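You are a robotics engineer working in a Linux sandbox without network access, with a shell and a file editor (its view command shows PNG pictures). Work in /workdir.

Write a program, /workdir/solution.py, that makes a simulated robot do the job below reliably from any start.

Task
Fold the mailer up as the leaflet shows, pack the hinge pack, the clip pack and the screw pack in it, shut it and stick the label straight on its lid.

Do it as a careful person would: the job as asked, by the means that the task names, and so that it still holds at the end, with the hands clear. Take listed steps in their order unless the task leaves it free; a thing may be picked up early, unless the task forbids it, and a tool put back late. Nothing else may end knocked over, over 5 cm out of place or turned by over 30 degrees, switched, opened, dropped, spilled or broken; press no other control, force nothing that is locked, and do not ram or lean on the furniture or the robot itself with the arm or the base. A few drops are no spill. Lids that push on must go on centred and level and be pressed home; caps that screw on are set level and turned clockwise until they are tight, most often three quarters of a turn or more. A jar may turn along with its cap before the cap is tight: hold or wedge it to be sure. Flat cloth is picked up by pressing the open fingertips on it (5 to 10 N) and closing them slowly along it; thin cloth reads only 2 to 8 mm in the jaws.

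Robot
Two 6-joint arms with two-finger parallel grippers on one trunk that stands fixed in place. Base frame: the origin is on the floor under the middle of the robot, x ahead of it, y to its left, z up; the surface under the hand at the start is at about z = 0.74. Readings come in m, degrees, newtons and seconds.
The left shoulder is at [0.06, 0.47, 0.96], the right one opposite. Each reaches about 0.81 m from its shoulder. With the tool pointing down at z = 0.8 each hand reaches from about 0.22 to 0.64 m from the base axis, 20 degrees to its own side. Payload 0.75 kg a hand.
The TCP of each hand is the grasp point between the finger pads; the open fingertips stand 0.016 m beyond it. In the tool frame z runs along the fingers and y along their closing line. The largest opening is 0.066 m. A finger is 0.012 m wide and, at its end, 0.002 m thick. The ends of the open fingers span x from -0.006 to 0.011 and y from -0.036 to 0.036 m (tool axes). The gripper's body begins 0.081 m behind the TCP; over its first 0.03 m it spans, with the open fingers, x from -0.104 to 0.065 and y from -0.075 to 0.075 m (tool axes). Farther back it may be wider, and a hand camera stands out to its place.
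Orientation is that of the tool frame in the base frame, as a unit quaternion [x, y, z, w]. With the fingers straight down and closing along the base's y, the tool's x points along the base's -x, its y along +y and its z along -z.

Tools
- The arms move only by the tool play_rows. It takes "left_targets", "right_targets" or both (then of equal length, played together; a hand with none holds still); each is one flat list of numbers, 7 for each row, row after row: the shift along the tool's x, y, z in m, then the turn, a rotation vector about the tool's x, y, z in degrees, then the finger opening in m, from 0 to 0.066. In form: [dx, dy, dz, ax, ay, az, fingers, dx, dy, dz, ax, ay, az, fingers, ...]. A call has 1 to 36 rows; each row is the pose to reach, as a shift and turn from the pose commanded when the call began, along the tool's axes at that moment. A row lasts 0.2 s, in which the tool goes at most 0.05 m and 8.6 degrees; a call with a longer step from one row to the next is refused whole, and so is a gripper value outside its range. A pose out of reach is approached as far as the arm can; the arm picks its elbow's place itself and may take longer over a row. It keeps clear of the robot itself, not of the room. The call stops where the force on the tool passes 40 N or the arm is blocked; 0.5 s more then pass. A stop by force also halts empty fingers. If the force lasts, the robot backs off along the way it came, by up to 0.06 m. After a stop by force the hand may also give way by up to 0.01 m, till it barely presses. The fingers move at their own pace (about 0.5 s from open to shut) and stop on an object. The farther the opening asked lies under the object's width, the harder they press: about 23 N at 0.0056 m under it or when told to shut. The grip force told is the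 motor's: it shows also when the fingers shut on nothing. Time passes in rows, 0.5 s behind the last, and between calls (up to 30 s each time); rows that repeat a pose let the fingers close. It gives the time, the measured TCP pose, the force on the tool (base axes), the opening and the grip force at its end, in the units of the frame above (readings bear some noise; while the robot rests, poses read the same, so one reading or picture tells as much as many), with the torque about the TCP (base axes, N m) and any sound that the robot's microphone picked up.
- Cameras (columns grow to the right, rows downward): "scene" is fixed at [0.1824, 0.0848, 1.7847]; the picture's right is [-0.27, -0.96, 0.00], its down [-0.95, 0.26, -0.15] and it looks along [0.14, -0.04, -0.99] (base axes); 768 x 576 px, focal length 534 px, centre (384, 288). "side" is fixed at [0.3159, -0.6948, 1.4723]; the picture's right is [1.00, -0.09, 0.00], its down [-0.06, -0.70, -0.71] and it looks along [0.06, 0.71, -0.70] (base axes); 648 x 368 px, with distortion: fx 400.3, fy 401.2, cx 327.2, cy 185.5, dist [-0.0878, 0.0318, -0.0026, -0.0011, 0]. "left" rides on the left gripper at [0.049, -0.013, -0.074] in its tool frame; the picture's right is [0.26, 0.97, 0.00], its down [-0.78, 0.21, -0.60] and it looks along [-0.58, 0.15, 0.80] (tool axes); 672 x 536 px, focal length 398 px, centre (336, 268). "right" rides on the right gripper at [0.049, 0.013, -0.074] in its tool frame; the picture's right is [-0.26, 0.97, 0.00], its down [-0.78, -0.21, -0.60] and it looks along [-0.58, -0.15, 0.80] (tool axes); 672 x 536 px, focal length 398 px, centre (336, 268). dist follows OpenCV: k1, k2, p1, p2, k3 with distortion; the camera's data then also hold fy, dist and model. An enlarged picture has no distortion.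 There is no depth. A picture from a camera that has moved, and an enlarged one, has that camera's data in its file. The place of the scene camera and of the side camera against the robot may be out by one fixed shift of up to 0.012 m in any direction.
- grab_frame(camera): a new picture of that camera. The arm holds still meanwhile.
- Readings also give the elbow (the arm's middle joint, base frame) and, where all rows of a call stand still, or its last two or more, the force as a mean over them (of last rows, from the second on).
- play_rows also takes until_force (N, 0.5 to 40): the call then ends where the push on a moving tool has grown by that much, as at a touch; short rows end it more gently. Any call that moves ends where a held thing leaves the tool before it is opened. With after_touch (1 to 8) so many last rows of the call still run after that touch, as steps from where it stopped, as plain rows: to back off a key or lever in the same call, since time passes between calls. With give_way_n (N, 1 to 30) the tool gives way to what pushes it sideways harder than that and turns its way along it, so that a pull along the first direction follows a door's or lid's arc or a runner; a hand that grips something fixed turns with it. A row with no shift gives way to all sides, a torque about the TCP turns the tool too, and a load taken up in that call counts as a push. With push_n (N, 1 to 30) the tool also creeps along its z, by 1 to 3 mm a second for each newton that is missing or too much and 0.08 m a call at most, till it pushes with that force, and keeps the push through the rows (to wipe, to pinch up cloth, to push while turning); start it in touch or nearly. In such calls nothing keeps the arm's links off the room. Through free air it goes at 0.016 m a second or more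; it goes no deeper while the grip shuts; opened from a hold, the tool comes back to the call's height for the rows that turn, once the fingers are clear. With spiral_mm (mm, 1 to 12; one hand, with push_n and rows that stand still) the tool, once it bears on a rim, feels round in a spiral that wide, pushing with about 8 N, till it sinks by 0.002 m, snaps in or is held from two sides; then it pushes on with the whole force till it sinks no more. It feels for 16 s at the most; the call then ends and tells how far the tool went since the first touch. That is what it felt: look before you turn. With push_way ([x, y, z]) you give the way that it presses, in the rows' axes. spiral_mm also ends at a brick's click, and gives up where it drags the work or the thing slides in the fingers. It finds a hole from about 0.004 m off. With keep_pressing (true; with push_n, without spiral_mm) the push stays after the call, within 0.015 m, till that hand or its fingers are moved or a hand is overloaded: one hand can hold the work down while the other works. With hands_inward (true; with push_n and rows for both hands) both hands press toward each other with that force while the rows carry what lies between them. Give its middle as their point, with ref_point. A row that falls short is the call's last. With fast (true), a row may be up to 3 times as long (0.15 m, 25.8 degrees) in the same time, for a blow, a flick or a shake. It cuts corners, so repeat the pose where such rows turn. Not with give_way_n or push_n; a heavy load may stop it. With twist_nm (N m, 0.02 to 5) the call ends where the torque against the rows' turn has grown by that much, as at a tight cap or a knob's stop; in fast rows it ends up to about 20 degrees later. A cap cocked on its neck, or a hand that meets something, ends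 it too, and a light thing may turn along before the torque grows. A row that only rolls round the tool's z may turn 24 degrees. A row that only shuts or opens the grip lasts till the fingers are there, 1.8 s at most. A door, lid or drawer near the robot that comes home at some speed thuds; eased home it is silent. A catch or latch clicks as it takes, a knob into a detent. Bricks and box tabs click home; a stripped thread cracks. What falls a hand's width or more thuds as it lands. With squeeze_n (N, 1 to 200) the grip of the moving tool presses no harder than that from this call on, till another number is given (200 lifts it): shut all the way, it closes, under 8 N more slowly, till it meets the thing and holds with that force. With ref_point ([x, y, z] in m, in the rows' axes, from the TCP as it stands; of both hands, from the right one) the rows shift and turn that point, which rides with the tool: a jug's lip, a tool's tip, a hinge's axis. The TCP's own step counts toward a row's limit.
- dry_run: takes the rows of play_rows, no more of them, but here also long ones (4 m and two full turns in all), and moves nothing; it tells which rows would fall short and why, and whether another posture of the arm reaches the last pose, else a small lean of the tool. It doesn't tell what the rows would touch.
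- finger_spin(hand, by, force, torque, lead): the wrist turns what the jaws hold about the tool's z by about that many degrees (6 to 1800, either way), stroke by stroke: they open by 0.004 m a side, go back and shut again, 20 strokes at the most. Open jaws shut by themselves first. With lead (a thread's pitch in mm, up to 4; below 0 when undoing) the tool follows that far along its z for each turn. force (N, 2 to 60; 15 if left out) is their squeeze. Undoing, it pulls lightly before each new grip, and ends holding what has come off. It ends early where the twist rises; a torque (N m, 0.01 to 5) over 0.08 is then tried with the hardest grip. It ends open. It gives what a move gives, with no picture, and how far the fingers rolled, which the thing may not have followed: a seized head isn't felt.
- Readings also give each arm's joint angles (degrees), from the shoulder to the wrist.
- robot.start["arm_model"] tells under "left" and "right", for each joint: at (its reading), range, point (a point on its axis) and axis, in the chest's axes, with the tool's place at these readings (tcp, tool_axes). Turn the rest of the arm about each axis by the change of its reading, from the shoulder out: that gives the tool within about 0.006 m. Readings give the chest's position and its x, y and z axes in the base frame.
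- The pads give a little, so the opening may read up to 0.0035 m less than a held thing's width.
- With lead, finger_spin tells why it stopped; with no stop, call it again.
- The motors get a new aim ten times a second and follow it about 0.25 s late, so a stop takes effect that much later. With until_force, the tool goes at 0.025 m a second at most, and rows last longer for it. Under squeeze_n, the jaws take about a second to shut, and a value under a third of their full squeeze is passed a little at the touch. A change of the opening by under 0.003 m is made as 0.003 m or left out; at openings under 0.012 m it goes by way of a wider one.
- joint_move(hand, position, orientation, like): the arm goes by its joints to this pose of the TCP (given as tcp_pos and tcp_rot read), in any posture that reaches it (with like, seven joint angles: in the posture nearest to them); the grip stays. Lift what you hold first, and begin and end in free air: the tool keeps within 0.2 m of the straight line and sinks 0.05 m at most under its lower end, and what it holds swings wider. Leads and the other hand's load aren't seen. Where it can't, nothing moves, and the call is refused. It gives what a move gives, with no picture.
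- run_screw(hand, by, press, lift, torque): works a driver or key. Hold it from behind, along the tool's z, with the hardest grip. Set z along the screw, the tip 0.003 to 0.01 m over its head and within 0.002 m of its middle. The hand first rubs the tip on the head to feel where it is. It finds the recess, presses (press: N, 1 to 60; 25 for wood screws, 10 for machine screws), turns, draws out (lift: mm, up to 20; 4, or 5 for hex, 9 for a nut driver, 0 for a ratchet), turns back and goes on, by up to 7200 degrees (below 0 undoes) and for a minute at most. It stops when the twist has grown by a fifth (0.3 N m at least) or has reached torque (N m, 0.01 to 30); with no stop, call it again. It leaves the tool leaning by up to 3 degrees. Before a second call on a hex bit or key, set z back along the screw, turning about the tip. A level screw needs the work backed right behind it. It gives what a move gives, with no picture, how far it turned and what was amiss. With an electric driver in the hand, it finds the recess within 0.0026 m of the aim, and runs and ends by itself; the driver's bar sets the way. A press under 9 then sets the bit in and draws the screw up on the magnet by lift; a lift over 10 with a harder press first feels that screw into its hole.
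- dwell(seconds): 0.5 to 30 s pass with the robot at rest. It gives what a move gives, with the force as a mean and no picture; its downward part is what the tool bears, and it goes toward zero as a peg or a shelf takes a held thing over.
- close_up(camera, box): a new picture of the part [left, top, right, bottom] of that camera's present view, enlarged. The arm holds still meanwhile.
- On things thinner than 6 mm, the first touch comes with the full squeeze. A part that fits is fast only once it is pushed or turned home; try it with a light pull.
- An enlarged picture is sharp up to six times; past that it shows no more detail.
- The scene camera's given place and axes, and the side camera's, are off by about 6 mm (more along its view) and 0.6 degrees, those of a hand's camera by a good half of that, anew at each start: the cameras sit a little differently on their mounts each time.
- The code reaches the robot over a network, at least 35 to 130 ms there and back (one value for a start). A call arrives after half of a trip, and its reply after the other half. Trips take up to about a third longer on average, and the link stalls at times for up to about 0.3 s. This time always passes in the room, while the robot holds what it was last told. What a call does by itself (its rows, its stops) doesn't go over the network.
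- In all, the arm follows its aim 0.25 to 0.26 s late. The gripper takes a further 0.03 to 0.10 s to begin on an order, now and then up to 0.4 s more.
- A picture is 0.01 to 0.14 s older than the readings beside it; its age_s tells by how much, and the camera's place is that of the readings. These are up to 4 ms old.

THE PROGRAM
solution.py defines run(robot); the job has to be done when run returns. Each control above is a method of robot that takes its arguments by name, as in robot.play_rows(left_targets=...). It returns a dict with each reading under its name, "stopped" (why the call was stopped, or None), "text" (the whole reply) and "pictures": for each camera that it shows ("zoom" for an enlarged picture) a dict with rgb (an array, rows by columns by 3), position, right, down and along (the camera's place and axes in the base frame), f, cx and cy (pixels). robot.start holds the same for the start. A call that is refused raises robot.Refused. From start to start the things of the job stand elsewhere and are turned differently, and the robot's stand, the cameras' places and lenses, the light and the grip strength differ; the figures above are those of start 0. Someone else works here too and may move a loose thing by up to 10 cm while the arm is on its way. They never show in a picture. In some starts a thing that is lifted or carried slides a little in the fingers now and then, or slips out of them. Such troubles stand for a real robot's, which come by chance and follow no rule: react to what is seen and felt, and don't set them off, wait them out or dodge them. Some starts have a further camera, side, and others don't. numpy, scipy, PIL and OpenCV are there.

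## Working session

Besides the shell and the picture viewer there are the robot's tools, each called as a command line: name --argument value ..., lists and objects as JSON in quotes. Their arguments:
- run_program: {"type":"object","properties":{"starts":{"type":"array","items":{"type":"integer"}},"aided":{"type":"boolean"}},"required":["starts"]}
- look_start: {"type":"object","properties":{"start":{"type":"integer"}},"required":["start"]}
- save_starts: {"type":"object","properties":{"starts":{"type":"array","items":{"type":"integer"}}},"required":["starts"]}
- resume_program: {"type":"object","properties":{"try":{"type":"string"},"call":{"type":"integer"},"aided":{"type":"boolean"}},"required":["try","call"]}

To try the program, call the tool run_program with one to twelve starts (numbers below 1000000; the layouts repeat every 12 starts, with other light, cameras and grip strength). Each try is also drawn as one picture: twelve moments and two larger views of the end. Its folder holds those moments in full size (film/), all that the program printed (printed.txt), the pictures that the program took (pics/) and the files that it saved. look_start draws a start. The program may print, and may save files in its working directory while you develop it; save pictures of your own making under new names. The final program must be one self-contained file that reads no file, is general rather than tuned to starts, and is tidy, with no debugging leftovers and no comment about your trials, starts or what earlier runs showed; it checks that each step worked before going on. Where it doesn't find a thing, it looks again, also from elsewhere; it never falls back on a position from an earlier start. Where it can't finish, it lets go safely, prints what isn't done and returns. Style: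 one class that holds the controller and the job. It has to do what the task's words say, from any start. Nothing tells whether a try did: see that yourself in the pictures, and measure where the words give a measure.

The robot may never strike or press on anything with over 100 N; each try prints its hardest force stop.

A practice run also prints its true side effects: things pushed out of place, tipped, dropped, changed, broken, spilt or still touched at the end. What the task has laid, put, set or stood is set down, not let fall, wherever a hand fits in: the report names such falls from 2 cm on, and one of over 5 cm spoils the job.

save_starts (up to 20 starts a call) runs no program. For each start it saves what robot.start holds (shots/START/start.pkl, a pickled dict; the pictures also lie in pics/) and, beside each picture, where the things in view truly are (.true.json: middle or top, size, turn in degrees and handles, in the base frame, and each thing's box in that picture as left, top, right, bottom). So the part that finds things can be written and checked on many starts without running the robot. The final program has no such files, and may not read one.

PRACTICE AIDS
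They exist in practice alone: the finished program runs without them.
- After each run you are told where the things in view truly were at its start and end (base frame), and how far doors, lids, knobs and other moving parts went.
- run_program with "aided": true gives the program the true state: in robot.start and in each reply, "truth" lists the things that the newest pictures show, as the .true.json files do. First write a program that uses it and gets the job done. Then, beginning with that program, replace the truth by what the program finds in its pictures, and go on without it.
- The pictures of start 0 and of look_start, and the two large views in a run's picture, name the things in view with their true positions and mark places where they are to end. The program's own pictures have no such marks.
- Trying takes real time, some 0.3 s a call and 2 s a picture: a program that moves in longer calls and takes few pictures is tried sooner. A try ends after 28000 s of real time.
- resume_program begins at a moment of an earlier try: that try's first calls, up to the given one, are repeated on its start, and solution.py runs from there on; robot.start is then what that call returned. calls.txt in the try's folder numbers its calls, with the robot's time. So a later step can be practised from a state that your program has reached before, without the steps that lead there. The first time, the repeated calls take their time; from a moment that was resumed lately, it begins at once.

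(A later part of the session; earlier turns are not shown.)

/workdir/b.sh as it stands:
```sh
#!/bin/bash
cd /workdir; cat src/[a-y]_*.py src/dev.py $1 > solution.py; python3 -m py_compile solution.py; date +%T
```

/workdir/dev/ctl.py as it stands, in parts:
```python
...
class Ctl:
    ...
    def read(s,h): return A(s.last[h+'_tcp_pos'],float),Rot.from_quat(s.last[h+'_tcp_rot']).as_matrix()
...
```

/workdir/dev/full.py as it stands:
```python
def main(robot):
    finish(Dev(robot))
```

resume_program --try "114_start79" --call 505

```text
start 79: the program ran to its end; ended at 1024 s after 85 calls; force stops 0; side effects: none; picture: runs/115_start79/film.png
truly, at the start (base frame, m): mailer middle [0.354, -0.072, 0.741], turned -92.0 degrees; hinge pack middle [0.525, 0.358, 0.748], turned 7.0 degrees; mailer inside top [0.358, -0.073, 0.743], turned -92.0 degrees; clip pack middle [0.441, 0.271, 0.748], turned 37.0 degrees; screw pack middle [0.287, 0.274, 0.748], turned -92.0 degrees; label middle [0.458, -0.408, 0.815], turned -115.0 degrees; mailer front wall middle [0.273, -0.069, 0.741], turned to 0.0 degrees (shut 90.0, open 0.0); mailer left front ear middle [0.278, 0.049, 0.741], turned to -0.0 degrees (shut 90.0, open 0.0); mailer left inner wall middle [0.361, 0.115, 0.741], turned to 0.0 degrees (shut 90.0, open 0.0); mailer left wall top middle [0.36, 0.084, 0.741], turned to 0.0 degrees (shut 90.0, open 0.0); mailer left outer wall middle [0.359, 0.054, 0.741], turned to -0.0 degrees (shut 90.0, open 0.0); mailer right front ear middle [0.27, -0.188, 0.741], turned to -0.0 degrees (shut 90.0, open 0.0); mailer right outer wall middle [0.35, -0.198, 0.741], turned to -0.0 degrees (shut 90.0, open 0.0); mailer back wall middle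 [0.436, -0.075, 0.741], turned to -0.0 degrees (shut 90.0, open 0.0); mailer right wall top middle [0.348, -0.229, 0.741], turned to 0.0 degrees (shut 90.0, open 0.0); mailer left back ear middle [0.438, 0.043, 0.741], turned to 0.0 degrees (shut 90.0, open 0.0)
truly, at the end (base frame, m): mailer middle [0.385, 0.039, 0.741], turned -90.0 degrees; hinge pack middle [0.388, -0.005, 0.751], turned 0.0 degrees; mailer inside top [0.389, 0.039, 0.743], turned -90.0 degrees; clip pack middle [0.389, 0.09, 0.751], turned -179.0 degrees; screw pack middle [0.287, 0.274, 0.748], turned -92.0 degrees; label middle [0.458, -0.408, 0.815], turned -115.0 degrees; label feeder middle [0.494, -0.425, 0.777], turned -115.0 degrees; mailer left lid wing middle [0.438, 0.146, 0.85], turned to 6.8 degrees (shut 90.0, open 0.0); mailer left wall top middle [0.385, 0.134, 0.796], turned to 92.2 degrees (shut 90.0, open 0.0); mailer left front ear middle [0.354, 0.134, 0.768], turned to 89.5 degrees (shut 90.0, open 0.0); mailer left outer wall middle [0.385, 0.138, 0.769], turned to 89.5 degrees (shut 90.0, open 0.0); mailer left inner wall middle [0.385, 0.131, 0.769], turned to 87.0 degrees (shut 90.0, open 0.0); mailer left back ear middle [0.415, 0.134, 0.768], turned to 89.5 degrees (shut 90.0, open 0.0); mailer right lid wing middle [0.442, -0.068, 0.85], turned to -1.2 degrees (shut 90.0, open 0.0); mailer tuck flap middle [0.443, 0.039, 0.925], turned to 0.1 degrees (shut 90.0, open 0.0); mailer right wall top middle [0.385, -0.056, 0.796], turned to 93.1 degrees (shut 90.0, open 0.0)
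truly, parts that move: mailer front wall turns from 90 (shut) to 0 (open) degrees: 0 at the start, 0 to 152.9 on the way, 90.3 at the end; mailer left front ear turns from 90 (shut) to 0 (open) degrees: -0 at the start, -52.1 to 150.8 on the way, 89.5 at the end; mailer left inner wall turns from 90 (shut) to 0 (open) degrees: 0 at the start, 0 to 109.7 on the way, 87 at the end; mailer left wall top turns from 90 (shut) to 0 (open) degrees: 0 at the start, 0 to 98.4 on the way, 92.2 at the end; mailer left outer wall turns from 90 (shut) to 0 (open) degrees: -0 at the start, -0 to 90.5 on the way, 89.5 at the end; mailer right front ear turns from 90 (shut) to 0 (open) degrees: -0 at the start, -52.1 to 157.5 on the way, 89.7 at the end; mailer right outer wall turns from 90 (shut) to 0 (open) degrees: -0 at the start, -0 to 90.6 on the way, 89.5 at the end; mailer back wall turns from 90 (shut) to 0 (open) degrees: -0 at the start, -0 to 148 on the way, 89.4 at the end
```

```bash
cd /workdir; grep -v '^~' runs/115_start79/log.txt | grep -v '^locate\|^seen' | cut -c1-120
```

```text
resume (1.1000000000000227, '/workdir/runs/114_start79/ck_the_clip_pack0.pkl', 'the_clip_pack0')
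     fit 0.989 [381.3  39.3] -89.4 front=90 back=88
rel hinge pack [43.6 18.   0. ] True
     fit 0.983 [381.5  40.7] -89.5 front=90 back=88
rel hinge pack [ 42.1 -11.5   0. ] False
     fit 0.983 [381.7  40.9] -89.6 front=90 back=88
rel hinge pack [45.9  3.7  0. ] True
     fit 0.984 [381.7  41.3] -89.5 front=90 back=88
     fit 0.977 [381.1  42.3] -89.9 front=90 back=88
rel clip pack [-47.6  -8.2   0. ] False
     fit 0.975 [381.2  42.2] -89.9 front=90 back=88
rel clip pack [-47.8   4.6   0. ] True
```

```bash
cd /workdir; ./b.sh dev/full.py; rm -rf tmp/src_116; cp -r src tmp/src_116; python3 -c "import ast;ast.parse(open('solution.py').read())"
```

```text
22:21:39
```

run_program --starts '[83,84,85,86,87,88,89,90,91,92,93,94]'

```text
start 83: the program ran to its end; ended at 1385 s after 775 calls; force stops 1, the hardest at 40 N; side effects: none; picture: runs/116_start83/film.png
truly, at the start (base frame, m): mailer middle [0.342, 0.01, 0.741], turned -81.0 degrees; hinge pack middle [0.405, 0.233, 0.748], turned 148.0 degrees; mailer inside top [0.346, 0.011, 0.743], turned -81.0 degrees; clip pack middle [0.309, 0.279, 0.748], turned -5.0 degrees; screw pack middle [0.574, 0.427, 0.748], turned 124.0 degrees; label middle [0.455, -0.428, 0.815], turned -66.0 degrees; mailer right outer wall middle [0.362, -0.114, 0.741], turned to -0.0 degrees (shut 90.0, open 0.0); mailer right wall top middle [0.367, -0.145, 0.741], turned to 0.0 degrees (shut 90.0, open 0.0); mailer right front ear middle [0.282, -0.12, 0.741], turned to -0.0 degrees (shut 90.0, open 0.0); mailer right inner wall middle [0.371, -0.175, 0.741], turned to 0.0 degrees (shut 90.0, open 0.0); mailer right back ear middle [0.44, -0.095, 0.741], turned to 0.0 degrees (shut 90.0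, open 0.0); mailer front wall middle [0.262, -0.003, 0.741], turned to -0.0 degrees (shut 90.0, open 0.0); mailer back wall middle [0.423, 0.023, 0.741], turned to -0.0 degrees (shut 90.0, open 0.0); mailer right lid wing middle [0.519, -0.07, 0.741], turned to 0.0 degrees (shut 90.0, open 0.0); mailer left wall top middle [0.317, 0.165, 0.741], turned to 0.0 degrees (shut 90.0, open 0.0); mailer left inner wall middle [0.313, 0.195, 0.741], turned to 0.0 degrees (shut 90.0, open 0.0)
truly, at the end (base frame, m): mailer middle [0.388, 0.037, 0.741], turned -87.0 degrees; hinge pack middle [0.399, -0.008, 0.751], turned 6.0 degrees; mailer inside top [0.392, 0.037, 0.743], turned -87.0 degrees; clip pack middle [0.394, 0.091, 0.751], turned -177.0 degrees; screw pack middle [0.394, 0.043, 0.751], turned -176.0 degrees; label middle [0.387, 0.013, 0.796], turned -88.0 degrees; label feeder middle [0.492, -0.411, 0.777], turned -66.0 degrees; mailer left wall top middle [0.382, 0.132, 0.797], turned to 80.5 degrees (shut 90.0, open 0.0); mailer left front ear middle [0.352, 0.13, 0.768], turned to 89.5 degrees (shut 90.0, open 0.0); mailer left outer wall middle [0.382, 0.135, 0.769], turned to 89.6 degrees (shut 90.0, open 0.0); mailer left inner wall middle [0.383, 0.128, 0.771], turned to 98.6 degrees (shut 90.0, open 0.0); mailer left lid wing middle [0.384, 0.121, 0.774], turned to 98.2 degrees (shut 90.0, open 0.0); mailer left back ear middle [0.412, 0.133, 0.767], turned to 89.5 degrees (shut 90.0, open 0.0); mailer right wall top middle [0.393, -0.058, 0.796], turned to 94.0 degrees (shut 90.0, open 0.0); mailer right front ear middle [0.362, -0.06, 0.768], turned to 89.5 degrees (shut 90.0, open 0.0); mailer right outer wall middle [0.393, -0.062, 0.769], turned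 to 89.5 degrees (shut 90.0, open 0.0)
truly, parts that move: mailer right outer wall turns from 90 (shut) to 0 (open) degrees: -0 at the start, -0 to 90.6 on the way, 89.5 at the end; mailer right wall top turns from 90 (shut) to 0 (open) degrees: 0 at the start, -0.1 to 98.8 on the way, 94 at the end; mailer right front ear turns from 90 (shut) to 0 (open) degrees: -0 at the start, -67.2 to 157.9 on the way, 89.5 at the end; mailer right inner wall turns from 90 (shut) to 0 (open) degrees: 0 at the start, -0.2 to 108.8 on the way, 85.2 at the end; mailer right back ear turns from 90 (shut) to 0 (open) degrees: 0 at the start, -17.6 to 157.4 on the way, 89.5 at the end; mailer front wall turns from 90 (shut) to 0 (open) degrees: -0 at the start, -0 to 157.4 on the way, 89.4 at the end; mailer back wall turns from 90 (shut) to 0 (open) degrees: -0 at the start, -0 to 146.8 on the way, 91 at the end; mailer right lid wing turns from 90 (shut) to 0 (open) degrees: 0 at the start, -3.1 to 167.7 on the way, 99.9 at the end

start 84: the program ran to its end; ended at 591 s after 363 calls; force stops 0; side effects: none; picture: runs/116_start84/film.png
truly, at the start (base frame, m): mailer middle [0.317, 0.055, 0.741], turned -78.0 degrees; hinge pack middle [0.272, 0.342, 0.748], turned -142.0 degrees; mailer inside top [0.321, 0.055, 0.743], turned -78.0 degrees; clip pack middle [0.572, 0.273, 0.748], turned -105.0 degrees; screw pack middle [0.392, 0.306, 0.748], turned 17.0 degrees; label middle [0.461, -0.352, 0.815], turned -79.0 degrees; mailer right front ear middle [0.263, -0.078, 0.741], turned to -0.0 degrees (shut 90.0, open 0.0); mailer front wall middle [0.238, 0.038, 0.741], turned to 0.0 degrees (shut 90.0, open 0.0); mailer right outer wall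 middle [0.343, -0.069, 0.741], turned to -0.0 degrees (shut 90.0, open 0.0); mailer right wall top middle [0.35, -0.099, 0.741], turned to 0.0 degrees (shut 90.0, open 0.0); mailer left back ear middle [0.371, 0.187, 0.741], turned to 0.0 degrees (shut 90.0, open 0.0); mailer left lid wing middle [0.454, 0.193, 0.741], turned to 0.0 degrees (shut 90.0, open 0.0); mailer left inner wall middle [0.278, 0.238, 0.741], turned to 0.0 degrees (shut 90.0, open 0.0); mailer right inner wall middle [0.356, -0.129, 0.741], turned to 0.0 degrees (shut 90.0, open 0.0); mailer left wall top middle [0.284, 0.208, 0.741], turned to 0.0 degrees (shut 90.0, open 0.0); mailer right back ear middle [0.42, -0.045, 0.741], turned to 0.0 degrees (shut 90.0, open 0.0)
truly, at the end (base frame, m): mailer middle [0.356, -0.018, 0.741], turned -81.0 degrees; hinge pack middle [0.272, 0.342, 0.748], turned -142.0 degrees; mailer inside top [0.359, -0.017, 0.743], turned -81.0 degrees; clip pack middle [0.572, 0.273, 0.748], turned -105.0 degrees; screw pack middle [0.392, 0.332, 0.748], turned 17.0 degrees; label middle [0.461, -0.352, 0.815], turned -79.0 degrees; label feeder middle [0.501, -0.344, 0.777], turned -79.0 degrees; mailer right inner wall middle [0.384, -0.203, 0.742], turned to 0.0 degrees (shut 90.0, open 0.0); mailer left inner wall middle [0.327, 0.167, 0.742], turned to -0.0 degrees (shut 90.0, open 0.0); mailer right front ear middle [0.31, -0.143, 0.768], turned to -22.8 degrees (shut 90.0, open 0.0); mailer right wall top middle [0.379, -0.173, 0.742], turned to -0.0 degrees (shut 90.0, open 0.0); mailer left lid wing middle [0.398, 0.096, 0.85], turned to 12.8 degrees (shut 90.0, open 0.0); mailer right lid wing middle [0.435, -0.114, 0.849], turned to 0.1 degrees (shut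 90.0, open 0.0); mailer left wall top middle [0.332, 0.137, 0.742], turned to -0.0 degrees (shut 90.0, open 0.0); mailer right outer wall middle [0.375, -0.143, 0.742], turned to 0.0 degrees (shut 90.0, open 0.0); mailer left back ear middle [0.396, 0.108, 0.767], turned to -5.1 degrees (shut 90.0, open 0.0)
truly, parts that move: mailer right front ear turns from 90 (shut) to 0 (open) degrees: -0 at the start, -45.6 to -0 on the way, -22.8 at the end; mailer front wall turns from 90 (shut) to 0 (open) degrees: 0 at the start, 0 to 151.1 on the way, 89.1 at the end; mailer right outer wall turns from 90 (shut) to 0 (open) degrees: -0 at the start, -0 to 0.1 on the way, 0 at the end; mailer right wall top turns from 90 (shut) to 0 (open) degrees: 0 at the start, -0.2 to 0 on the way, -0 at the end; mailer left back ear turns from 90 (shut) to 0 (open) degrees: 0 at the start, -17.2 to 0 on the way, -5.1 at the end; mailer left lid wing turns from 90 (shut) to 0 (open) degrees: 0 at the start, 0 to 32.3 on the way, 12.8 at the end; mailer left inner wall turns from 90 (shut) to 0 (open) degrees: 0 at the start, 0 to 0 on the way, -0 at the end; mailer right inner wall turns from 90 (shut) to 0 (open) degrees: 0 at the start, 0 to 0.1 on the way, 0 at the end

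start 85: the program ran to its end; ended at 928 s after 517 calls; force stops 3, the hardest at 41 N; side effects: none; picture: runs/116_start85/film.png
truly, at the start (base frame, m): mailer middle [0.378, -0.066, 0.741], turned -108.0 degrees; hinge pack middle [0.285, 0.295, 0.748], turned 98.0 degrees; mailer inside top [0.382, -0.067, 0.743], turned -108.0 degrees; clip pack middle [0.409, 0.444, 0.748], turned 17.0 degrees; screw pack middle [0.445, 0.286, 0.748], turned 161.0 degrees; label middle [0.438, -0.335, 0.815], turned -117.0 degrees; mailer front wall middle [0.301, -0.041, 0.741], turned to 0.0 degrees (shut 90.0, open 0.0); mailer right outer wall middle [0.339, -0.186, 0.741], turned to -0.0 degrees (shut 90.0, open 0.0); mailer right front ear middle [0.265, -0.154, 0.741], turned to -0.0 degrees (shut 90.0, open 0.0); mailer back wall middle [0.456, -0.092, 0.741], turned to -0.0 degrees (shut 90.0, open 0.0); mailer left inner wall middle [0.436, 0.112, 0.741], turned to 0.0 degrees (shut 90.0, open 0.0); mailer right wall top middle [0.33, -0.215, 0.741], turned to 0.0 degrees (shut 90.0, open 0.0); mailer left front ear middle [0.339, 0.071, 0.741], turned to -0.0 degrees (shut 90.0, open 0.0); mailer right back ear middle [0.418, -0.204, 0.741], turned to 0.0 degrees (shut 90.0, open 0.0); mailer left wall top middle [0.427, 0.083, 0.741], turned to 0.0 degrees (shut 90.0, open 0.0); mailer left outer wall middle [0.417, 0.054, 0.741], turned to -0.0 degrees (shut 90.0, open 0.0)
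truly, at the end (base frame, m): mailer middle [0.393, -0.027, 0.741], turned -91.0 degrees; hinge pack middle [0.285, 0.295, 0.748], turned 98.0 degrees; mailer inside top [0.397, -0.027, 0.743], turned -91.0 degrees; clip pack middle [0.409, 0.444, 0.748], turned 17.0 degrees; screw pack middle [0.48, 0.297, 0.748], turned 161.0 degrees; label middle [0.438, -0.335, 0.815], turned -117.0 degrees; label feeder middle [0.474, -0.354, 0.777], turned -117.0 degrees; mailer right inner wall middle [0.39, -0.214, 0.742], turned to 0.1 degrees (shut 90.0, open 0.0); mailer right lid wing middle [0.453, -0.135, 0.85], turned to 0.1 degrees (shut 90.0, open 0.0); mailer right wall top middle [0.391, -0.184, 0.742], turned to -0.1 degrees (shut 90.0, open 0.0); mailer right front ear middle [0.326, -0.141, 0.768], turned to -30.9 degrees (shut 90.0, open 0.0); mailer right outer wall middle [0.391, -0.153, 0.742], turned to 0.1 degrees (shut 90.0, open 0.0); mailer right back ear middle [0.454, -0.145, 0.767], turned to -15.8 degrees (shut 90.0, open 0.0); mailer left wall top middle [0.394, 0.099, 0.792], turned to 45.9 degrees (shut 90.0, open 0.0); mailer left lid wing middle [0.438, 0.069, 0.851], turned to 63.2 degrees (shut 90.0, open 0.0); mailer left inner wall middle [0.394, 0.072, 0.8], turned to 64.3 degrees (shut 90.0, open 0.0)
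truly, parts that move: mailer front wall turns from 90 (shut) to 0 (open) degrees: 0 at the start, 0 to 154.5 on the way, 91.5 at the end; mailer right outer wall turns from 90 (shut) to 0 (open) degrees: -0 at the start, -0 to 0.4 on the way, 0.1 at the end; mailer right front ear turns from 90 (shut) to 0 (open) degrees: -0 at the start, -57.8 to -0 on the way, -30.9 at the end; mailer back wall turns from 90 (shut) to 0 (open) degrees: -0 at the start, -0 to 149.4 on the way, 85.4 at the end; mailer left inner wall turns from 90 (shut) to 0 (open) degrees: 0 at the start, -11.3 to 122.3 on the way, 64.3 at the end; mailer right wall top turns from 90 (shut) to 0 (open) degrees: 0 at the start, -0.2 to 0 on the way, -0.1 at the end; mailer left front ear turns from 90 (shut) to 0 (open) degrees: -0 at the start, -57.8 to 151.9 on the way, 88.1 at the end; mailer right back ear turns from 90 (shut) to 0 (open) degrees: 0 at the start, -15.9 to 0.1 on the way, -15.8 at the end

start 86: the program ran to its end; ended at 1386 s after 740 calls; force stops 0; side effects: none; picture: runs/116_start86/film.png
truly, at the start (base frame, m): mailer middle [0.362, 0.025, 0.741], turned -60.0 degrees; hinge pack middle [0.578, 0.421, 0.748], turned 56.0 degrees; mailer inside top [0.366, 0.027, 0.743], turned -60.0 degrees; clip pack middle [0.495, 0.289, 0.748], turned 142.0 degrees; screw pack middle [0.389, 0.27, 0.748], turned 108.0 degrees; label middle [0.368, -0.345, 0.815], turned -82.0 degrees; mailer right front ear middle [0.352, -0.118, 0.741], turned to -0.0 degrees (shut 90.0, open 0.0); mailer front wall middle [0.292, -0.016, 0.741], turned to 0.0 degrees (shut 90.0, open 0.0); mailer right outer wall middle [0.425, -0.084, 0.741], turned to -0.0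 degrees (shut 90.0, open 0.0); mailer right wall top middle [0.44, -0.111, 0.741], turned to 0.0 degrees (shut 90.0, open 0.0); mailer right inner wall middle [0.456, -0.137, 0.741], turned to 0.0 degrees (shut 90.0, open 0.0); mailer right back ear middle [0.491, -0.038, 0.741], turned to 0.0 degrees (shut 90.0, open 0.0); mailer back wall middle [0.433, 0.066, 0.741], turned to -0.0 degrees (shut 90.0, open 0.0); mailer left lid wing middle [0.45, 0.199, 0.741], turned to 0.0 degrees (shut 90.0, open 0.0); mailer left front ear middle [0.234, 0.088, 0.741], turned to -0.0 degrees (shut 90.0, open 0.0); mailer left outer wall middle [0.299, 0.134, 0.741], turned to -0.0 degrees (shut 90.0, open 0.0)
truly, at the end (base frame, m): mailer middle [0.388, 0.042, 0.741], turned -88.0 degrees; hinge pack middle [0.393, -0.006, 0.751], turned 2.0 degrees; mailer inside top [0.392, 0.042, 0.743], turned -88.0 degrees; clip pack middle [0.391, 0.093, 0.751], turned -178.0 degrees; screw pack middle [0.393, 0.045, 0.751], turned 2.0 degrees; label middle [0.39, 0.021, 0.796], turned -89.0 degrees; label feeder middle [0.408, -0.34, 0.777], turned -82.0 degrees; mailer left wall top middle [0.385, 0.138, 0.797], turned to 81.1 degrees (shut 90.0, open 0.0); mailer left front ear middle [0.354, 0.136, 0.768], turned to 89.5 degrees (shut 90.0, open 0.0); mailer left outer wall middle [0.385, 0.141, 0.769], turned to 89.6 degrees (shut 90.0, open 0.0); mailer left inner wall middle [0.385, 0.134, 0.771], turned to 98.1 degrees (shut 90.0, open 0.0); mailer left lid wing middle [0.386, 0.126, 0.774], turned to 98.9 degrees (shut 90.0, open 0.0); mailer left back ear middle [0.415, 0.138, 0.767], turned to 89.5 degrees (shut 90.0, open 0.0); mailer right wall top middle [0.392, -0.053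, 0.796], turned to 93.5 degrees (shut 90.0, open 0.0); mailer lid middle [0.389, 0.042, 0.794], turned to 91.5 degrees (shut 90.0, open 0.0); mailer right front ear middle [0.361, -0.054, 0.768], turned to 89.5 degrees (shut 90.0, open 0.0)
truly, parts that move: mailer right front ear turns from 90 (shut) to 0 (open) degrees: -0 at the start, -49.3 to 165 on the way, 89.5 at the end; mailer front wall turns from 90 (shut) to 0 (open) degrees: 0 at the start, 0 to 152.1 on the way, 89.4 at the end; mailer right outer wall turns from 90 (shut) to 0 (open) degrees: -0 at the start, -0 to 90.5 on the way, 89.5 at the end; mailer right wall top turns from 90 (shut) to 0 (open) degrees: 0 at the start, -1.1 to 98.9 on the way, 93.5 at the end; mailer right inner wall turns from 90 (shut) to 0 (open) degrees: 0 at the start, 0 to 109.3 on the way, 85.8 at the end; mailer right back ear turns from 90 (shut) to 0 (open) degrees: 0 at the start, -10.3 to 149.2 on the way, 89.5 at the end; mailer back wall turns from 90 (shut) to 0 (open) degrees: -0 at the start, -0.1 to 146.6 on the way, 91 at the end; mailer left lid wing turns from 90 (shut) to 0 (open) degrees: 0 at the start, -0.8 to 166.3 on the way, 98.9 at the end

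start 87: the program ran to its end; ended at 1248 s after 689 calls; force stops 0; side effects: none; picture: runs/116_start87/film.png
truly, at the start (base frame, m): mailer middle [0.374, 0.008, 0.741], turned -57.0 degrees; hinge pack middle [0.638, 0.41, 0.748], turned 112.0 degrees; mailer inside top [0.378, 0.01, 0.743], turned -57.0 degrees; clip pack middle [0.365, 0.407, 0.748], turned 64.0 degrees; screw pack middle [0.53, 0.456, 0.748], turned 45.0 degrees; label middle [0.515, -0.35, 0.815], turned -95.0 degrees; mailer front wall middle [0.306, -0.036, 0.741], turned to -0.0 degrees (shut 90.0, open 0.0); mailer right front ear middle [0.371, -0.135, 0.741], turned to -0.0 degrees (shut 90.0, open 0.0); mailer right outer wall middle [0.443, -0.097, 0.741], turned to -0.0 degrees (shut 90.0, open 0.0); mailer back wall middle [0.443, 0.053, 0.741], turned to -0.0 degrees (shut 90.0, open 0.0); mailer right wall top middle [0.459, -0.123, 0.741], turned to 0.0 degrees (shut 90.0, open 0.0); mailer left front ear middle [0.243, 0.064, 0.741], turned to -0.0 degrees (shut 90.0, open 0.0); mailer right back ear middle [0.506, -0.048, 0.741], turned to 0.0 degrees (shut 90.0, open 0.0); mailer left outer wall middle [0.306, 0.114, 0.741], turned to -0.0 degrees (shut 90.0, open 0.0); mailer right inner wall middle [0.476, -0.149, 0.741], turned to 0.0 degrees (shut 90.0, open 0.0); mailer left wall top middle [0.289, 0.14, 0.741], turned to 0.0 degrees (shut 90.0, open 0.0)
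truly, at the end (base frame, m): mailer middle [0.384, 0.045, 0.741], turned -87.0 degrees; hinge pack middle [0.393, -0.002, 0.751], turned -176.0 degrees; mailer inside top [0.388, 0.045, 0.743], turned -87.0 degrees; clip pack middle [0.389, 0.097, 0.751], turned 2.0 degrees; screw pack middle [0.39, 0.048, 0.751], turned 4.0 degrees; label middle [0.385, 0.025, 0.796], turned -87.0 degrees; mailer left wall top middle [0.379, 0.14, 0.797], turned to 83.2 degrees (shut 90.0, open 0.0); label feeder middle [0.555, -0.354, 0.777], turned -95.0 degrees; mailer left front ear middle [0.349, 0.138, 0.768], turned to 89.5 degrees (shut 90.0, open 0.0); mailer left outer wall middle [0.379, 0.143, 0.769], turned to 89.5 degrees (shut 90.0, open 0.0); mailer left inner wall middle [0.379, 0.136, 0.77], turned to 96.0 degrees (shut 90.0, open 0.0); mailer left lid wing middle [0.38, 0.13, 0.774], turned to 95.7 degrees (shut 90.0, open 0.0); mailer left back ear middle [0.409, 0.141, 0.767], turned to 89.5 degrees (shut 90.0, open 0.0); mailer right wall top middle [0.389, -0.05, 0.796], turned to 93.4 degrees (shut 90.0, open 0.0); mailer right front ear middle [0.358, -0.052, 0.768], turned to 89.5 degrees (shut 90.0, open 0.0); mailer lid middle [0.385, 0.045, 0.794], turned to 91.5 degrees (shut 90.0, open 0.0)
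truly, parts that move: mailer front wall turns from 90 (shut) to 0 (open) degrees: -0 at the start, -0 to 154 on the way, 89.4 at the end; mailer right front ear turns from 90 (shut) to 0 (open) degrees: -0 at the start, -55.9 to 166.4 on the way, 89.5 at the end; mailer right outer wall turns from 90 (shut) to 0 (open) degrees: -0 at the start, -0 to 90.5 on the way, 89.5 at the end; mailer back wall turns from 90 (shut) to 0 (open) degrees: -0 at the start, -0 to 147.2 on the way, 91 at the end; mailer right wall top turns from 90 (shut) to 0 (open) degrees: 0 at the start, -0.1 to 97.9 on the way, 93.4 at the end; mailer left front ear turns from 90 (shut) to 0 (open) degrees: -0 at the start, -55.9 to 149.4 on the way, 89.5 at the end; mailer right back ear turns from 90 (shut) to 0 (open) degrees: 0 at the start, -11.6 to 152.7 on the way, 89.5 at the end; mailer left outer wall turns from 90 (shut) to 0 (open) degrees: -0 at the start, -0 to 90.7 on the way, 89.5 at the end

start 88: the program ran to its end; ended at 1379 s after 787 calls; force stops 0; side effects: none; picture: runs/116_start88/film.png
truly, at the start (base frame, m): mailer middle [0.445, 0.052, 0.741], turned 132.0 degrees; hinge pack middle [0.326, 0.297, 0.748], turned 48.0 degrees; mailer inside top [0.442, 0.049, 0.743], turned 132.0 degrees; clip pack middle [0.466, 0.257, 0.748], turned -32.0 degrees; screw pack middle [0.52, 0.369, 0.748], turned -151.0 degrees; label middle [0.499, -0.4, 0.815], turned -89.0 degrees; mailer lid middle [0.324, -0.056, 0.741], turned to -0.0 degrees (shut 90.0, open 0.0); mailer left lid wing middle [0.395, -0.136, 0.741], turned to 0.0 degrees (shut 90.0, open 0.0); mailer right front ear middle [0.425, 0.194, 0.741], turned to -0.0 degrees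 (shut 90.0, open 0.0); mailer tuck flap middle [0.268, -0.107, 0.741], turned to -0.0 degrees (shut 90.0, open 0.0); mailer back wall middle [0.384, -0.003, 0.741], turned to -0.0 degrees (shut 90.0, open 0.0); mailer left back ear middle [0.464, -0.09, 0.741], turned to 0.0 degrees (shut 90.0, open 0.0); mailer right inner wall middle [0.32, 0.191, 0.741], turned to 0.0 degrees (shut 90.0, open 0.0); mailer right wall top middle [0.34, 0.169, 0.741], turned to 0.0 degrees (shut 90.0, open 0.0); mailer right lid wing middle [0.252, 0.023, 0.741], turned to 0.0 degrees (shut 90.0, open 0.0); mailer right outer wall middle [0.361, 0.146, 0.741], turned to -0.0 degrees (shut 90.0, open 0.0)
truly, at the end (base frame, m): mailer middle [0.39, 0.038, 0.741], turned -86.0 degrees; hinge pack middle [0.399, -0.01, 0.751], turned -174.0 degrees; mailer inside top [0.394, 0.038, 0.743], turned -86.0 degrees; clip pack middle [0.389, 0.089, 0.751], turned -176.0 degrees; screw pack middle [0.394, 0.04, 0.751], turned -176.0 degrees; label middle [0.392, 0.017, 0.796], turned -86.0 degrees; label feeder middle [0.539, -0.399, 0.777], turned -89.0 degrees; mailer left wall top middle [0.384, 0.133, 0.797], turned to 80.7 degrees (shut 90.0, open 0.0); mailer left front ear middle [0.354, 0.131, 0.768], turned to 89.5 degrees (shut 90.0, open 0.0); mailer left outer wall middle [0.384, 0.136, 0.769], turned to 89.6 degrees (shut 90.0, open 0.0); mailer left inner wall middle [0.384, 0.129, 0.771], turned to 98.5 degrees (shut 90.0, open 0.0); mailer left lid wing middle [0.385, 0.122, 0.774], turned to 96.2 degrees (shut 90.0, open 0.0); mailer left back ear middle [0.414, 0.135, 0.767], turned to 89.5 degrees (shut 90.0, open 0.0); mailer right wall top middle [0.396, -0.057, 0.796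], turned to 93.8 degrees (shut 90.0, open 0.0); mailer right front ear middle [0.366, -0.059, 0.768], turned to 89.5 degrees (shut 90.0, open 0.0); mailer right outer wall middle [0.396, -0.061, 0.769], turned to 89.5 degrees (shut 90.0, open 0.0)
truly, parts that move: mailer lid turns from 90 (shut) to 0 (open) degrees: -0 at the start, -4.6 to 91.5 on the way, 91.4 at the end; mailer left lid wing turns from 90 (shut) to 0 (open) degrees: 0 at the start, -0.9 to 165 on the way, 96.2 at the end; mailer right front ear turns from 90 (shut) to 0 (open) degrees: -0 at the start, -42.8 to 154 on the way, 89.5 at the end; mailer tuck flap turns from 90 (shut) to 0 (open) degrees: -0 at the start, -0.1 to 113.9 on the way, 88.1 at the end; mailer back wall turns from 90 (shut) to 0 (open) degrees: -0 at the start, -0 to 145 on the way, 91.1 at the end; mailer left back ear turns from 90 (shut) to 0 (open) degrees: 0 at the start, -20.5 to 142.3 on the way, 89.5 at the end; mailer right inner wall turns from 90 (shut) to 0 (open) degrees: 0 at the start, 0 to 110.8 on the way, 85.4 at the end; mailer right wall top turns from 90 (shut) to 0 (open) degrees: 0 at the start, -0.1 to 98.1 on the way, 93.8 at the end

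start 89: the program ran to its end; ended at 1378 s after 751 calls; force stops 0; side effects: none; picture: runs/116_start89/film.png
truly, at the start (base frame, m): mailer middle [0.425, -0.042, 0.741], turned 75.0 degrees; hinge pack middle [0.348, 0.478, 0.748], turned 93.0 degrees; mailer inside top [0.421, -0.041, 0.743], turned 75.0 degrees; clip pack middle [0.49, 0.267, 0.748], turned -87.0 degrees; screw pack middle [0.505, 0.356, 0.748], turned -62.0 degrees; label middle [0.528, -0.34, 0.815], turned -76.0 degrees; mailer right back ear middle [0.378, 0.093, 0.741], turned to 0.0 degrees (shut 90.0, open 0.0); mailer right lid wing middle [0.296, 0.103, 0.741], turned to 0.0 degrees (shut 90.0, open 0.0); mailer left lid wing middle [0.241, -0.103, 0.741], turned to 0.0 degrees (shut 90.0, open 0.0); mailer left back ear middle [0.317, -0.136, 0.741], turned to 0.0 degrees (shut 90.0, open 0.0); mailer right inner wall middle [0.474, 0.139, 0.741], turned to 0.0 degrees (shut 90.0, open 0.0); mailer lid middle [0.269, 0.0, 0.741], turned to -0.0 degrees (shut 90.0, open 0.0); mailer right wall top middle [0.466, 0.11, 0.741], turned to 0.0 degrees (shut 90.0, open 0.0); mailer back wall middle [0.346, -0.021, 0.741], turned to -0.0 degrees (shut 90.0, open 0.0); mailer right outer wall middle [0.458, 0.08, 0.741], turned to -0.0 degrees (shut 90.0, open 0.0); mailer tuck flap middle [0.196, 0.019, 0.741], turned to -0.0 degrees (shut 90.0, open 0.0)
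truly, at the end (base frame, m): mailer middle [0.391, 0.041, 0.741], turned -88.0 degrees; hinge pack middle [0.397, -0.006, 0.751], turned -177.0 degrees; mailer inside top [0.395, 0.041, 0.743], turned -88.0 degrees; clip pack middle [0.393, 0.095, 0.751], turned -179.0 degrees; screw pack middle [0.395, 0.047, 0.751], turned -178.0 degrees; label middle [0.393, 0.02, 0.796], turned -89.0 degrees; mailer left wall top middle [0.388, 0.136, 0.797], turned to 81.0 degrees (shut 90.0, open 0.0); mailer left front ear middle [0.357, 0.135, 0.768], turned to 89.5 degrees (shut 90.0, open 0.0); label feeder middle [0.567, -0.33, 0.777], turned -76.0 degrees; mailer left outer wall middle [0.388, 0.14, 0.769], turned to 89.6 degrees (shut 90.0, open 0.0); mailer left inner wall middle [0.388, 0.133, 0.771], turned to 98.1 degrees (shut 90.0, open 0.0); mailer left lid wing middle [0.389, 0.126, 0.774], turned to 96.4 degrees (shut 90.0, open 0.0); mailer left back ear middle [0.418, 0.137, 0.767], turned to 89.5 degrees (shut 90.0, open 0.0); mailer right wall top middle [0.395, -0.054, 0.796], turned to 94.0 degrees (shut 90.0, open 0.0); mailer right front ear middle [0.364, -0.055, 0.768], turned to 89.5 degrees (shut 90.0, open 0.0); mailer lid middle [0.392, 0.041, 0.794], turned to 91.5 degrees (shut 90.0, open 0.0)
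truly, parts that move: mailer right back ear turns from 90 (shut) to 0 (open) degrees: 0 at the start, -12.5 to 143.7 on the way, 89.5 at the end; mailer right lid wing turns from 90 (shut) to 0 (open) degrees: 0 at the start, -0.5 to 167.1 on the way, 95.1 at the end; mailer left lid wing turns from 90 (shut) to 0 (open) degrees: 0 at the start, 0 to 164 on the way, 96.4 at the end; mailer left back ear turns from 90 (shut) to 0 (open) degrees: 0 at the start, -27.8 to 143.9 on the way, 89.5 at the end; mailer right inner wall turns from 90 (shut) to 0 (open) degrees: 0 at the start, 0 to 109.1 on the way, 85.2 at the end; mailer lid turns from 90 (shut) to 0 (open) degrees: -0 at the start, -5.1 to 91.5 on the way, 91.5 at the end; mailer right wall top turns from 90 (shut) to 0 (open) degrees: 0 at the start, -0.9 to 98.9 on the way, 94 at the end; mailer back wall turns from 90 (shut) to 0 (open) degrees: -0 at the start, -0.1 to 147.6 on the way, 91 at the end

start 90: the program ran to its end; ended at 1381 s after 740 calls; force stops 0; side effects: none; picture: runs/116_start90/film.png
truly, at the start (base frame, m): mailer middle [0.508, 0.097, 0.741], turned 86.0 degrees; hinge pack middle [0.343, 0.304, 0.748], turned 1.0 degrees; mailer inside top [0.504, 0.098, 0.743], turned 86.0 degrees; clip pack middle [0.611, 0.439, 0.748], turned -79.0 degrees; screw pack middle [0.447, 0.422, 0.748], turned -105.0 degrees; label middle [0.46, -0.365, 0.815], turned -56.0 degrees; mailer right inner wall middle [0.52, 0.284, 0.741], turned to 0.0 degrees (shut 90.0, open 0.0); mailer right back ear middle [0.436, 0.221, 0.741], turned to 0.0 degrees (shut 90.0, open 0.0); mailer right lid wing middle [0.353, 0.215, 0.741], turned to 0.0 degrees (shut 90.0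, open 0.0); mailer right wall top middle [0.518, 0.254, 0.741], turned to 0.0 degrees (shut 90.0, open 0.0); mailer right outer wall middle [0.516, 0.223, 0.741], turned to -0.0 degrees (shut 90.0, open 0.0); mailer left lid wing middle [0.339, 0.001, 0.741], turned to 0.0 degrees (shut 90.0, open 0.0); mailer left back ear middle [0.42, -0.016, 0.741], turned to 0.0 degrees (shut 90.0, open 0.0); mailer right front ear middle [0.595, 0.211, 0.741], turned to -0.0 degrees (shut 90.0, open 0.0); mailer tuck flap middle [0.271, 0.113, 0.741], turned to -0.0 degrees (shut 90.0, open 0.0); mailer lid middle [0.347, 0.108, 0.741], turned to -0.0 degrees (shut 90.0, open 0.0)
truly, at the end (base frame, m): mailer middle [0.39, 0.043, 0.741], turned -86.0 degrees; hinge pack middle [0.395, -0.002, 0.751], turned -176.0 degrees; mailer inside top [0.394, 0.044, 0.743], turned -86.0 degrees; clip pack middle [0.388, 0.097, 0.751], turned -178.0 degrees; screw pack middle [0.394, 0.049, 0.751], turned -176.0 degrees; label middle [0.39, 0.024, 0.796], turned -86.0 degrees; label feeder middle [0.493, -0.343, 0.777], turned -56.0 degrees; mailer left wall top middle [0.384, 0.138, 0.796], turned to 93.1 degrees (shut 90.0, open 0.0); mailer left front ear middle [0.353, 0.136, 0.768], turned to 89.5 degrees (shut 90.0, open 0.0); mailer left outer wall middle [0.383, 0.142, 0.769], turned to 89.5 degrees (shut 90.0, open 0.0); mailer left inner wall middle [0.384, 0.135, 0.769], turned to 86.1 degrees (shut 90.0, open 0.0); mailer left lid wing middle [0.385, 0.129, 0.774], turned to 95.0 degrees (shut 90.0, open 0.0); mailer left back ear middle [0.414, 0.14, 0.767], turned to 89.5 degrees (shut 90.0, open 0.0); mailer right wall top middle [0.396, -0.052, 0.796], turned to 94.0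 degrees (shut 90.0, open 0.0); mailer lid middle [0.39, 0.043, 0.794], turned to 91.5 degrees (shut 90.0, open 0.0); mailer right front ear middle [0.365, -0.053, 0.768], turned to 89.5 degrees (shut 90.0, open 0.0)
truly, parts that move: mailer right inner wall turns from 90 (shut) to 0 (open) degrees: 0 at the start, 0 to 108.6 on the way, 85.3 at the end; mailer right back ear turns from 90 (shut) to 0 (open) degrees: 0 at the start, -12.4 to 158.5 on the way, 89.5 at the end; mailer right lid wing turns from 90 (shut) to 0 (open) degrees: 0 at the start, -1.5 to 170.7 on the way, 99.9 at the end; mailer right wall top turns from 90 (shut) to 0 (open) degrees: 0 at the start, 0 to 98.8 on the way, 94 at the end; mailer right outer wall turns from 90 (shut) to 0 (open) degrees: -0 at the start, -0 to 90.6 on the way, 89.5 at the end; mailer left lid wing turns from 90 (shut) to 0 (open) degrees: 0 at the start, -0.9 to 167.8 on the way, 95 at the end; mailer left back ear turns from 90 (shut) to 0 (open) degrees: 0 at the start, -27.6 to 142.4 on the way, 89.5 at the end; mailer right front ear turns from 90 (shut) to 0 (open) degrees: -0 at the start, -55.2 to 153.9 on the way, 89.5 at the end

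start 91: the program ran to its end; ended at 1287 s after 686 calls; force stops 1, the hardest at 40 N; side effects: none; picture: runs/116_start91/film.png
truly, at the start (base frame, m): mailer middle [0.354, -0.072, 0.741], turned -92.0 degrees; hinge pack middle [0.525, 0.358, 0.748], turned 7.0 degrees; mailer inside top [0.358, -0.073, 0.743], turned -92.0 degrees; clip pack middle [0.441, 0.27, 0.748], turned 37.0 degrees; screw pack middle [0.287, 0.274, 0.748], turned -92.0 degrees; label middle [0.457, -0.408, 0.815], turned -115.0 degrees; mailer left inner wall middle [0.361, 0.115, 0.741], turned to 0.0 degrees (shut 90.0, open 0.0); mailer right outer wall middle [0.349, -0.198, 0.741], turned to -0.0 degrees (shut 90.0, open 0.0); mailer right front ear middle [0.27, -0.188, 0.741], turned to -0.0 degrees (shut 90.0, open 0.0); mailer left wall top middle [0.36, 0.084, 0.741], turned to 0.0 degrees (shut 90.0, open 0.0); mailer front wall middle [0.273, -0.07, 0.741], turned to 0.0 degrees (shut 90.0, open 0.0); mailer right wall top middle [0.348, -0.229, 0.741], turned to 0.0 degrees (shut 90.0, open 0.0); mailer left outer wall middle [0.359, 0.053, 0.741], turned to -0.0 degrees (shut 90.0, open 0.0); mailer left front ear middle [0.278, 0.049, 0.741], turned to -0.0 degrees (shut 90.0, open 0.0); mailer right back ear middle [0.43, -0.194, 0.741], turned to 0.0 degrees (shut 90.0, open 0.0); mailer right inner wall middle [0.347, -0.26, 0.741], turned to 0.0 degrees (shut 90.0, open 0.0)
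truly, at the end (base frame, m): mailer middle [0.387, 0.036, 0.741], turned -88.0 degrees; hinge pack middle [0.395, -0.015, 0.751], turned 5.0 degrees; mailer inside top [0.391, 0.036, 0.743], turned -88.0 degrees; clip pack middle [0.39, 0.093, 0.751], turned -2.0 degrees; screw pack middle [0.392, 0.041, 0.751], turned -178.0 degrees; label middle [0.387, 0.014, 0.796], turned -88.0 degrees; label feeder middle [0.494, -0.426, 0.777], turned -115.0 degrees; mailer left wall top middle [0.383, 0.131, 0.797], turned to 82.4 degrees (shut 90.0, open 0.0); mailer left front ear middle [0.352, 0.13, 0.768], turned to 89.5 degrees (shut 90.0, open 0.0); mailer left outer wall middle [0.383, 0.134, 0.769], turned to 89.5 degrees (shut 90.0, open 0.0); mailer left inner wall middle [0.383, 0.127, 0.77], turned to 96.7 degrees (shut 90.0, open 0.0); mailer left lid wing middle [0.384, 0.121, 0.774], turned to 95.1 degrees (shut 90.0, open 0.0); mailer left back ear middle [0.413, 0.132, 0.767], turned to 89.5 degrees (shut 90.0, open 0.0); mailer right wall top middle [0.39, -0.06, 0.796], turned to 93.7 degrees (shut 90.0, open 0.0); mailer right front ear middle [0.359, -0.061, 0.768], turned to 89.5 degrees (shut 90.0, open 0.0); mailer right outer wall middle [0.39, -0.063, 0.769], turned to 89.5 degrees (shut 90.0, open 0.0)
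truly, parts that move: mailer left inner wall turns from 90 (shut) to 0 (open) degrees: 0 at the start, 0 to 109.4 on the way, 96.7 at the end; mailer right outer wall turns from 90 (shut) to 0 (open) degrees: -0 at the start, -0 to 90.6 on the way, 89.5 at the end; mailer right front ear turns from 90 (shut) to 0 (open) degrees: -0 at the start, -55.5 to 164.4 on the way, 89.5 at the end; mailer left wall top turns from 90 (shut) to 0 (open) degrees: 0 at the start, 0 to 99 on the way, 82.4 at the end; mailer front wall turns from 90 (shut) to 0 (open) degrees: 0 at the start, 0 to 153.9 on the way, 89.3 at the end; mailer right wall top turns from 90 (shut) to 0 (open) degrees: 0 at the start, -0.2 to 98.9 on the way, 93.7 at the end; mailer left outer wall turns from 90 (shut) to 0 (open) degrees: -0 at the start, -0 to 90.5 on the way, 89.5 at the end; mailer left front ear turns from 90 (shut) to 0 (open) degrees: -0 at the start, -55.5 to 148.9 on the way, 89.5 at the end

start 92: the program ran to its end; ended at 1446 s after 790 calls; force stops 0; side effects: none; picture: runs/116_start92/film.png
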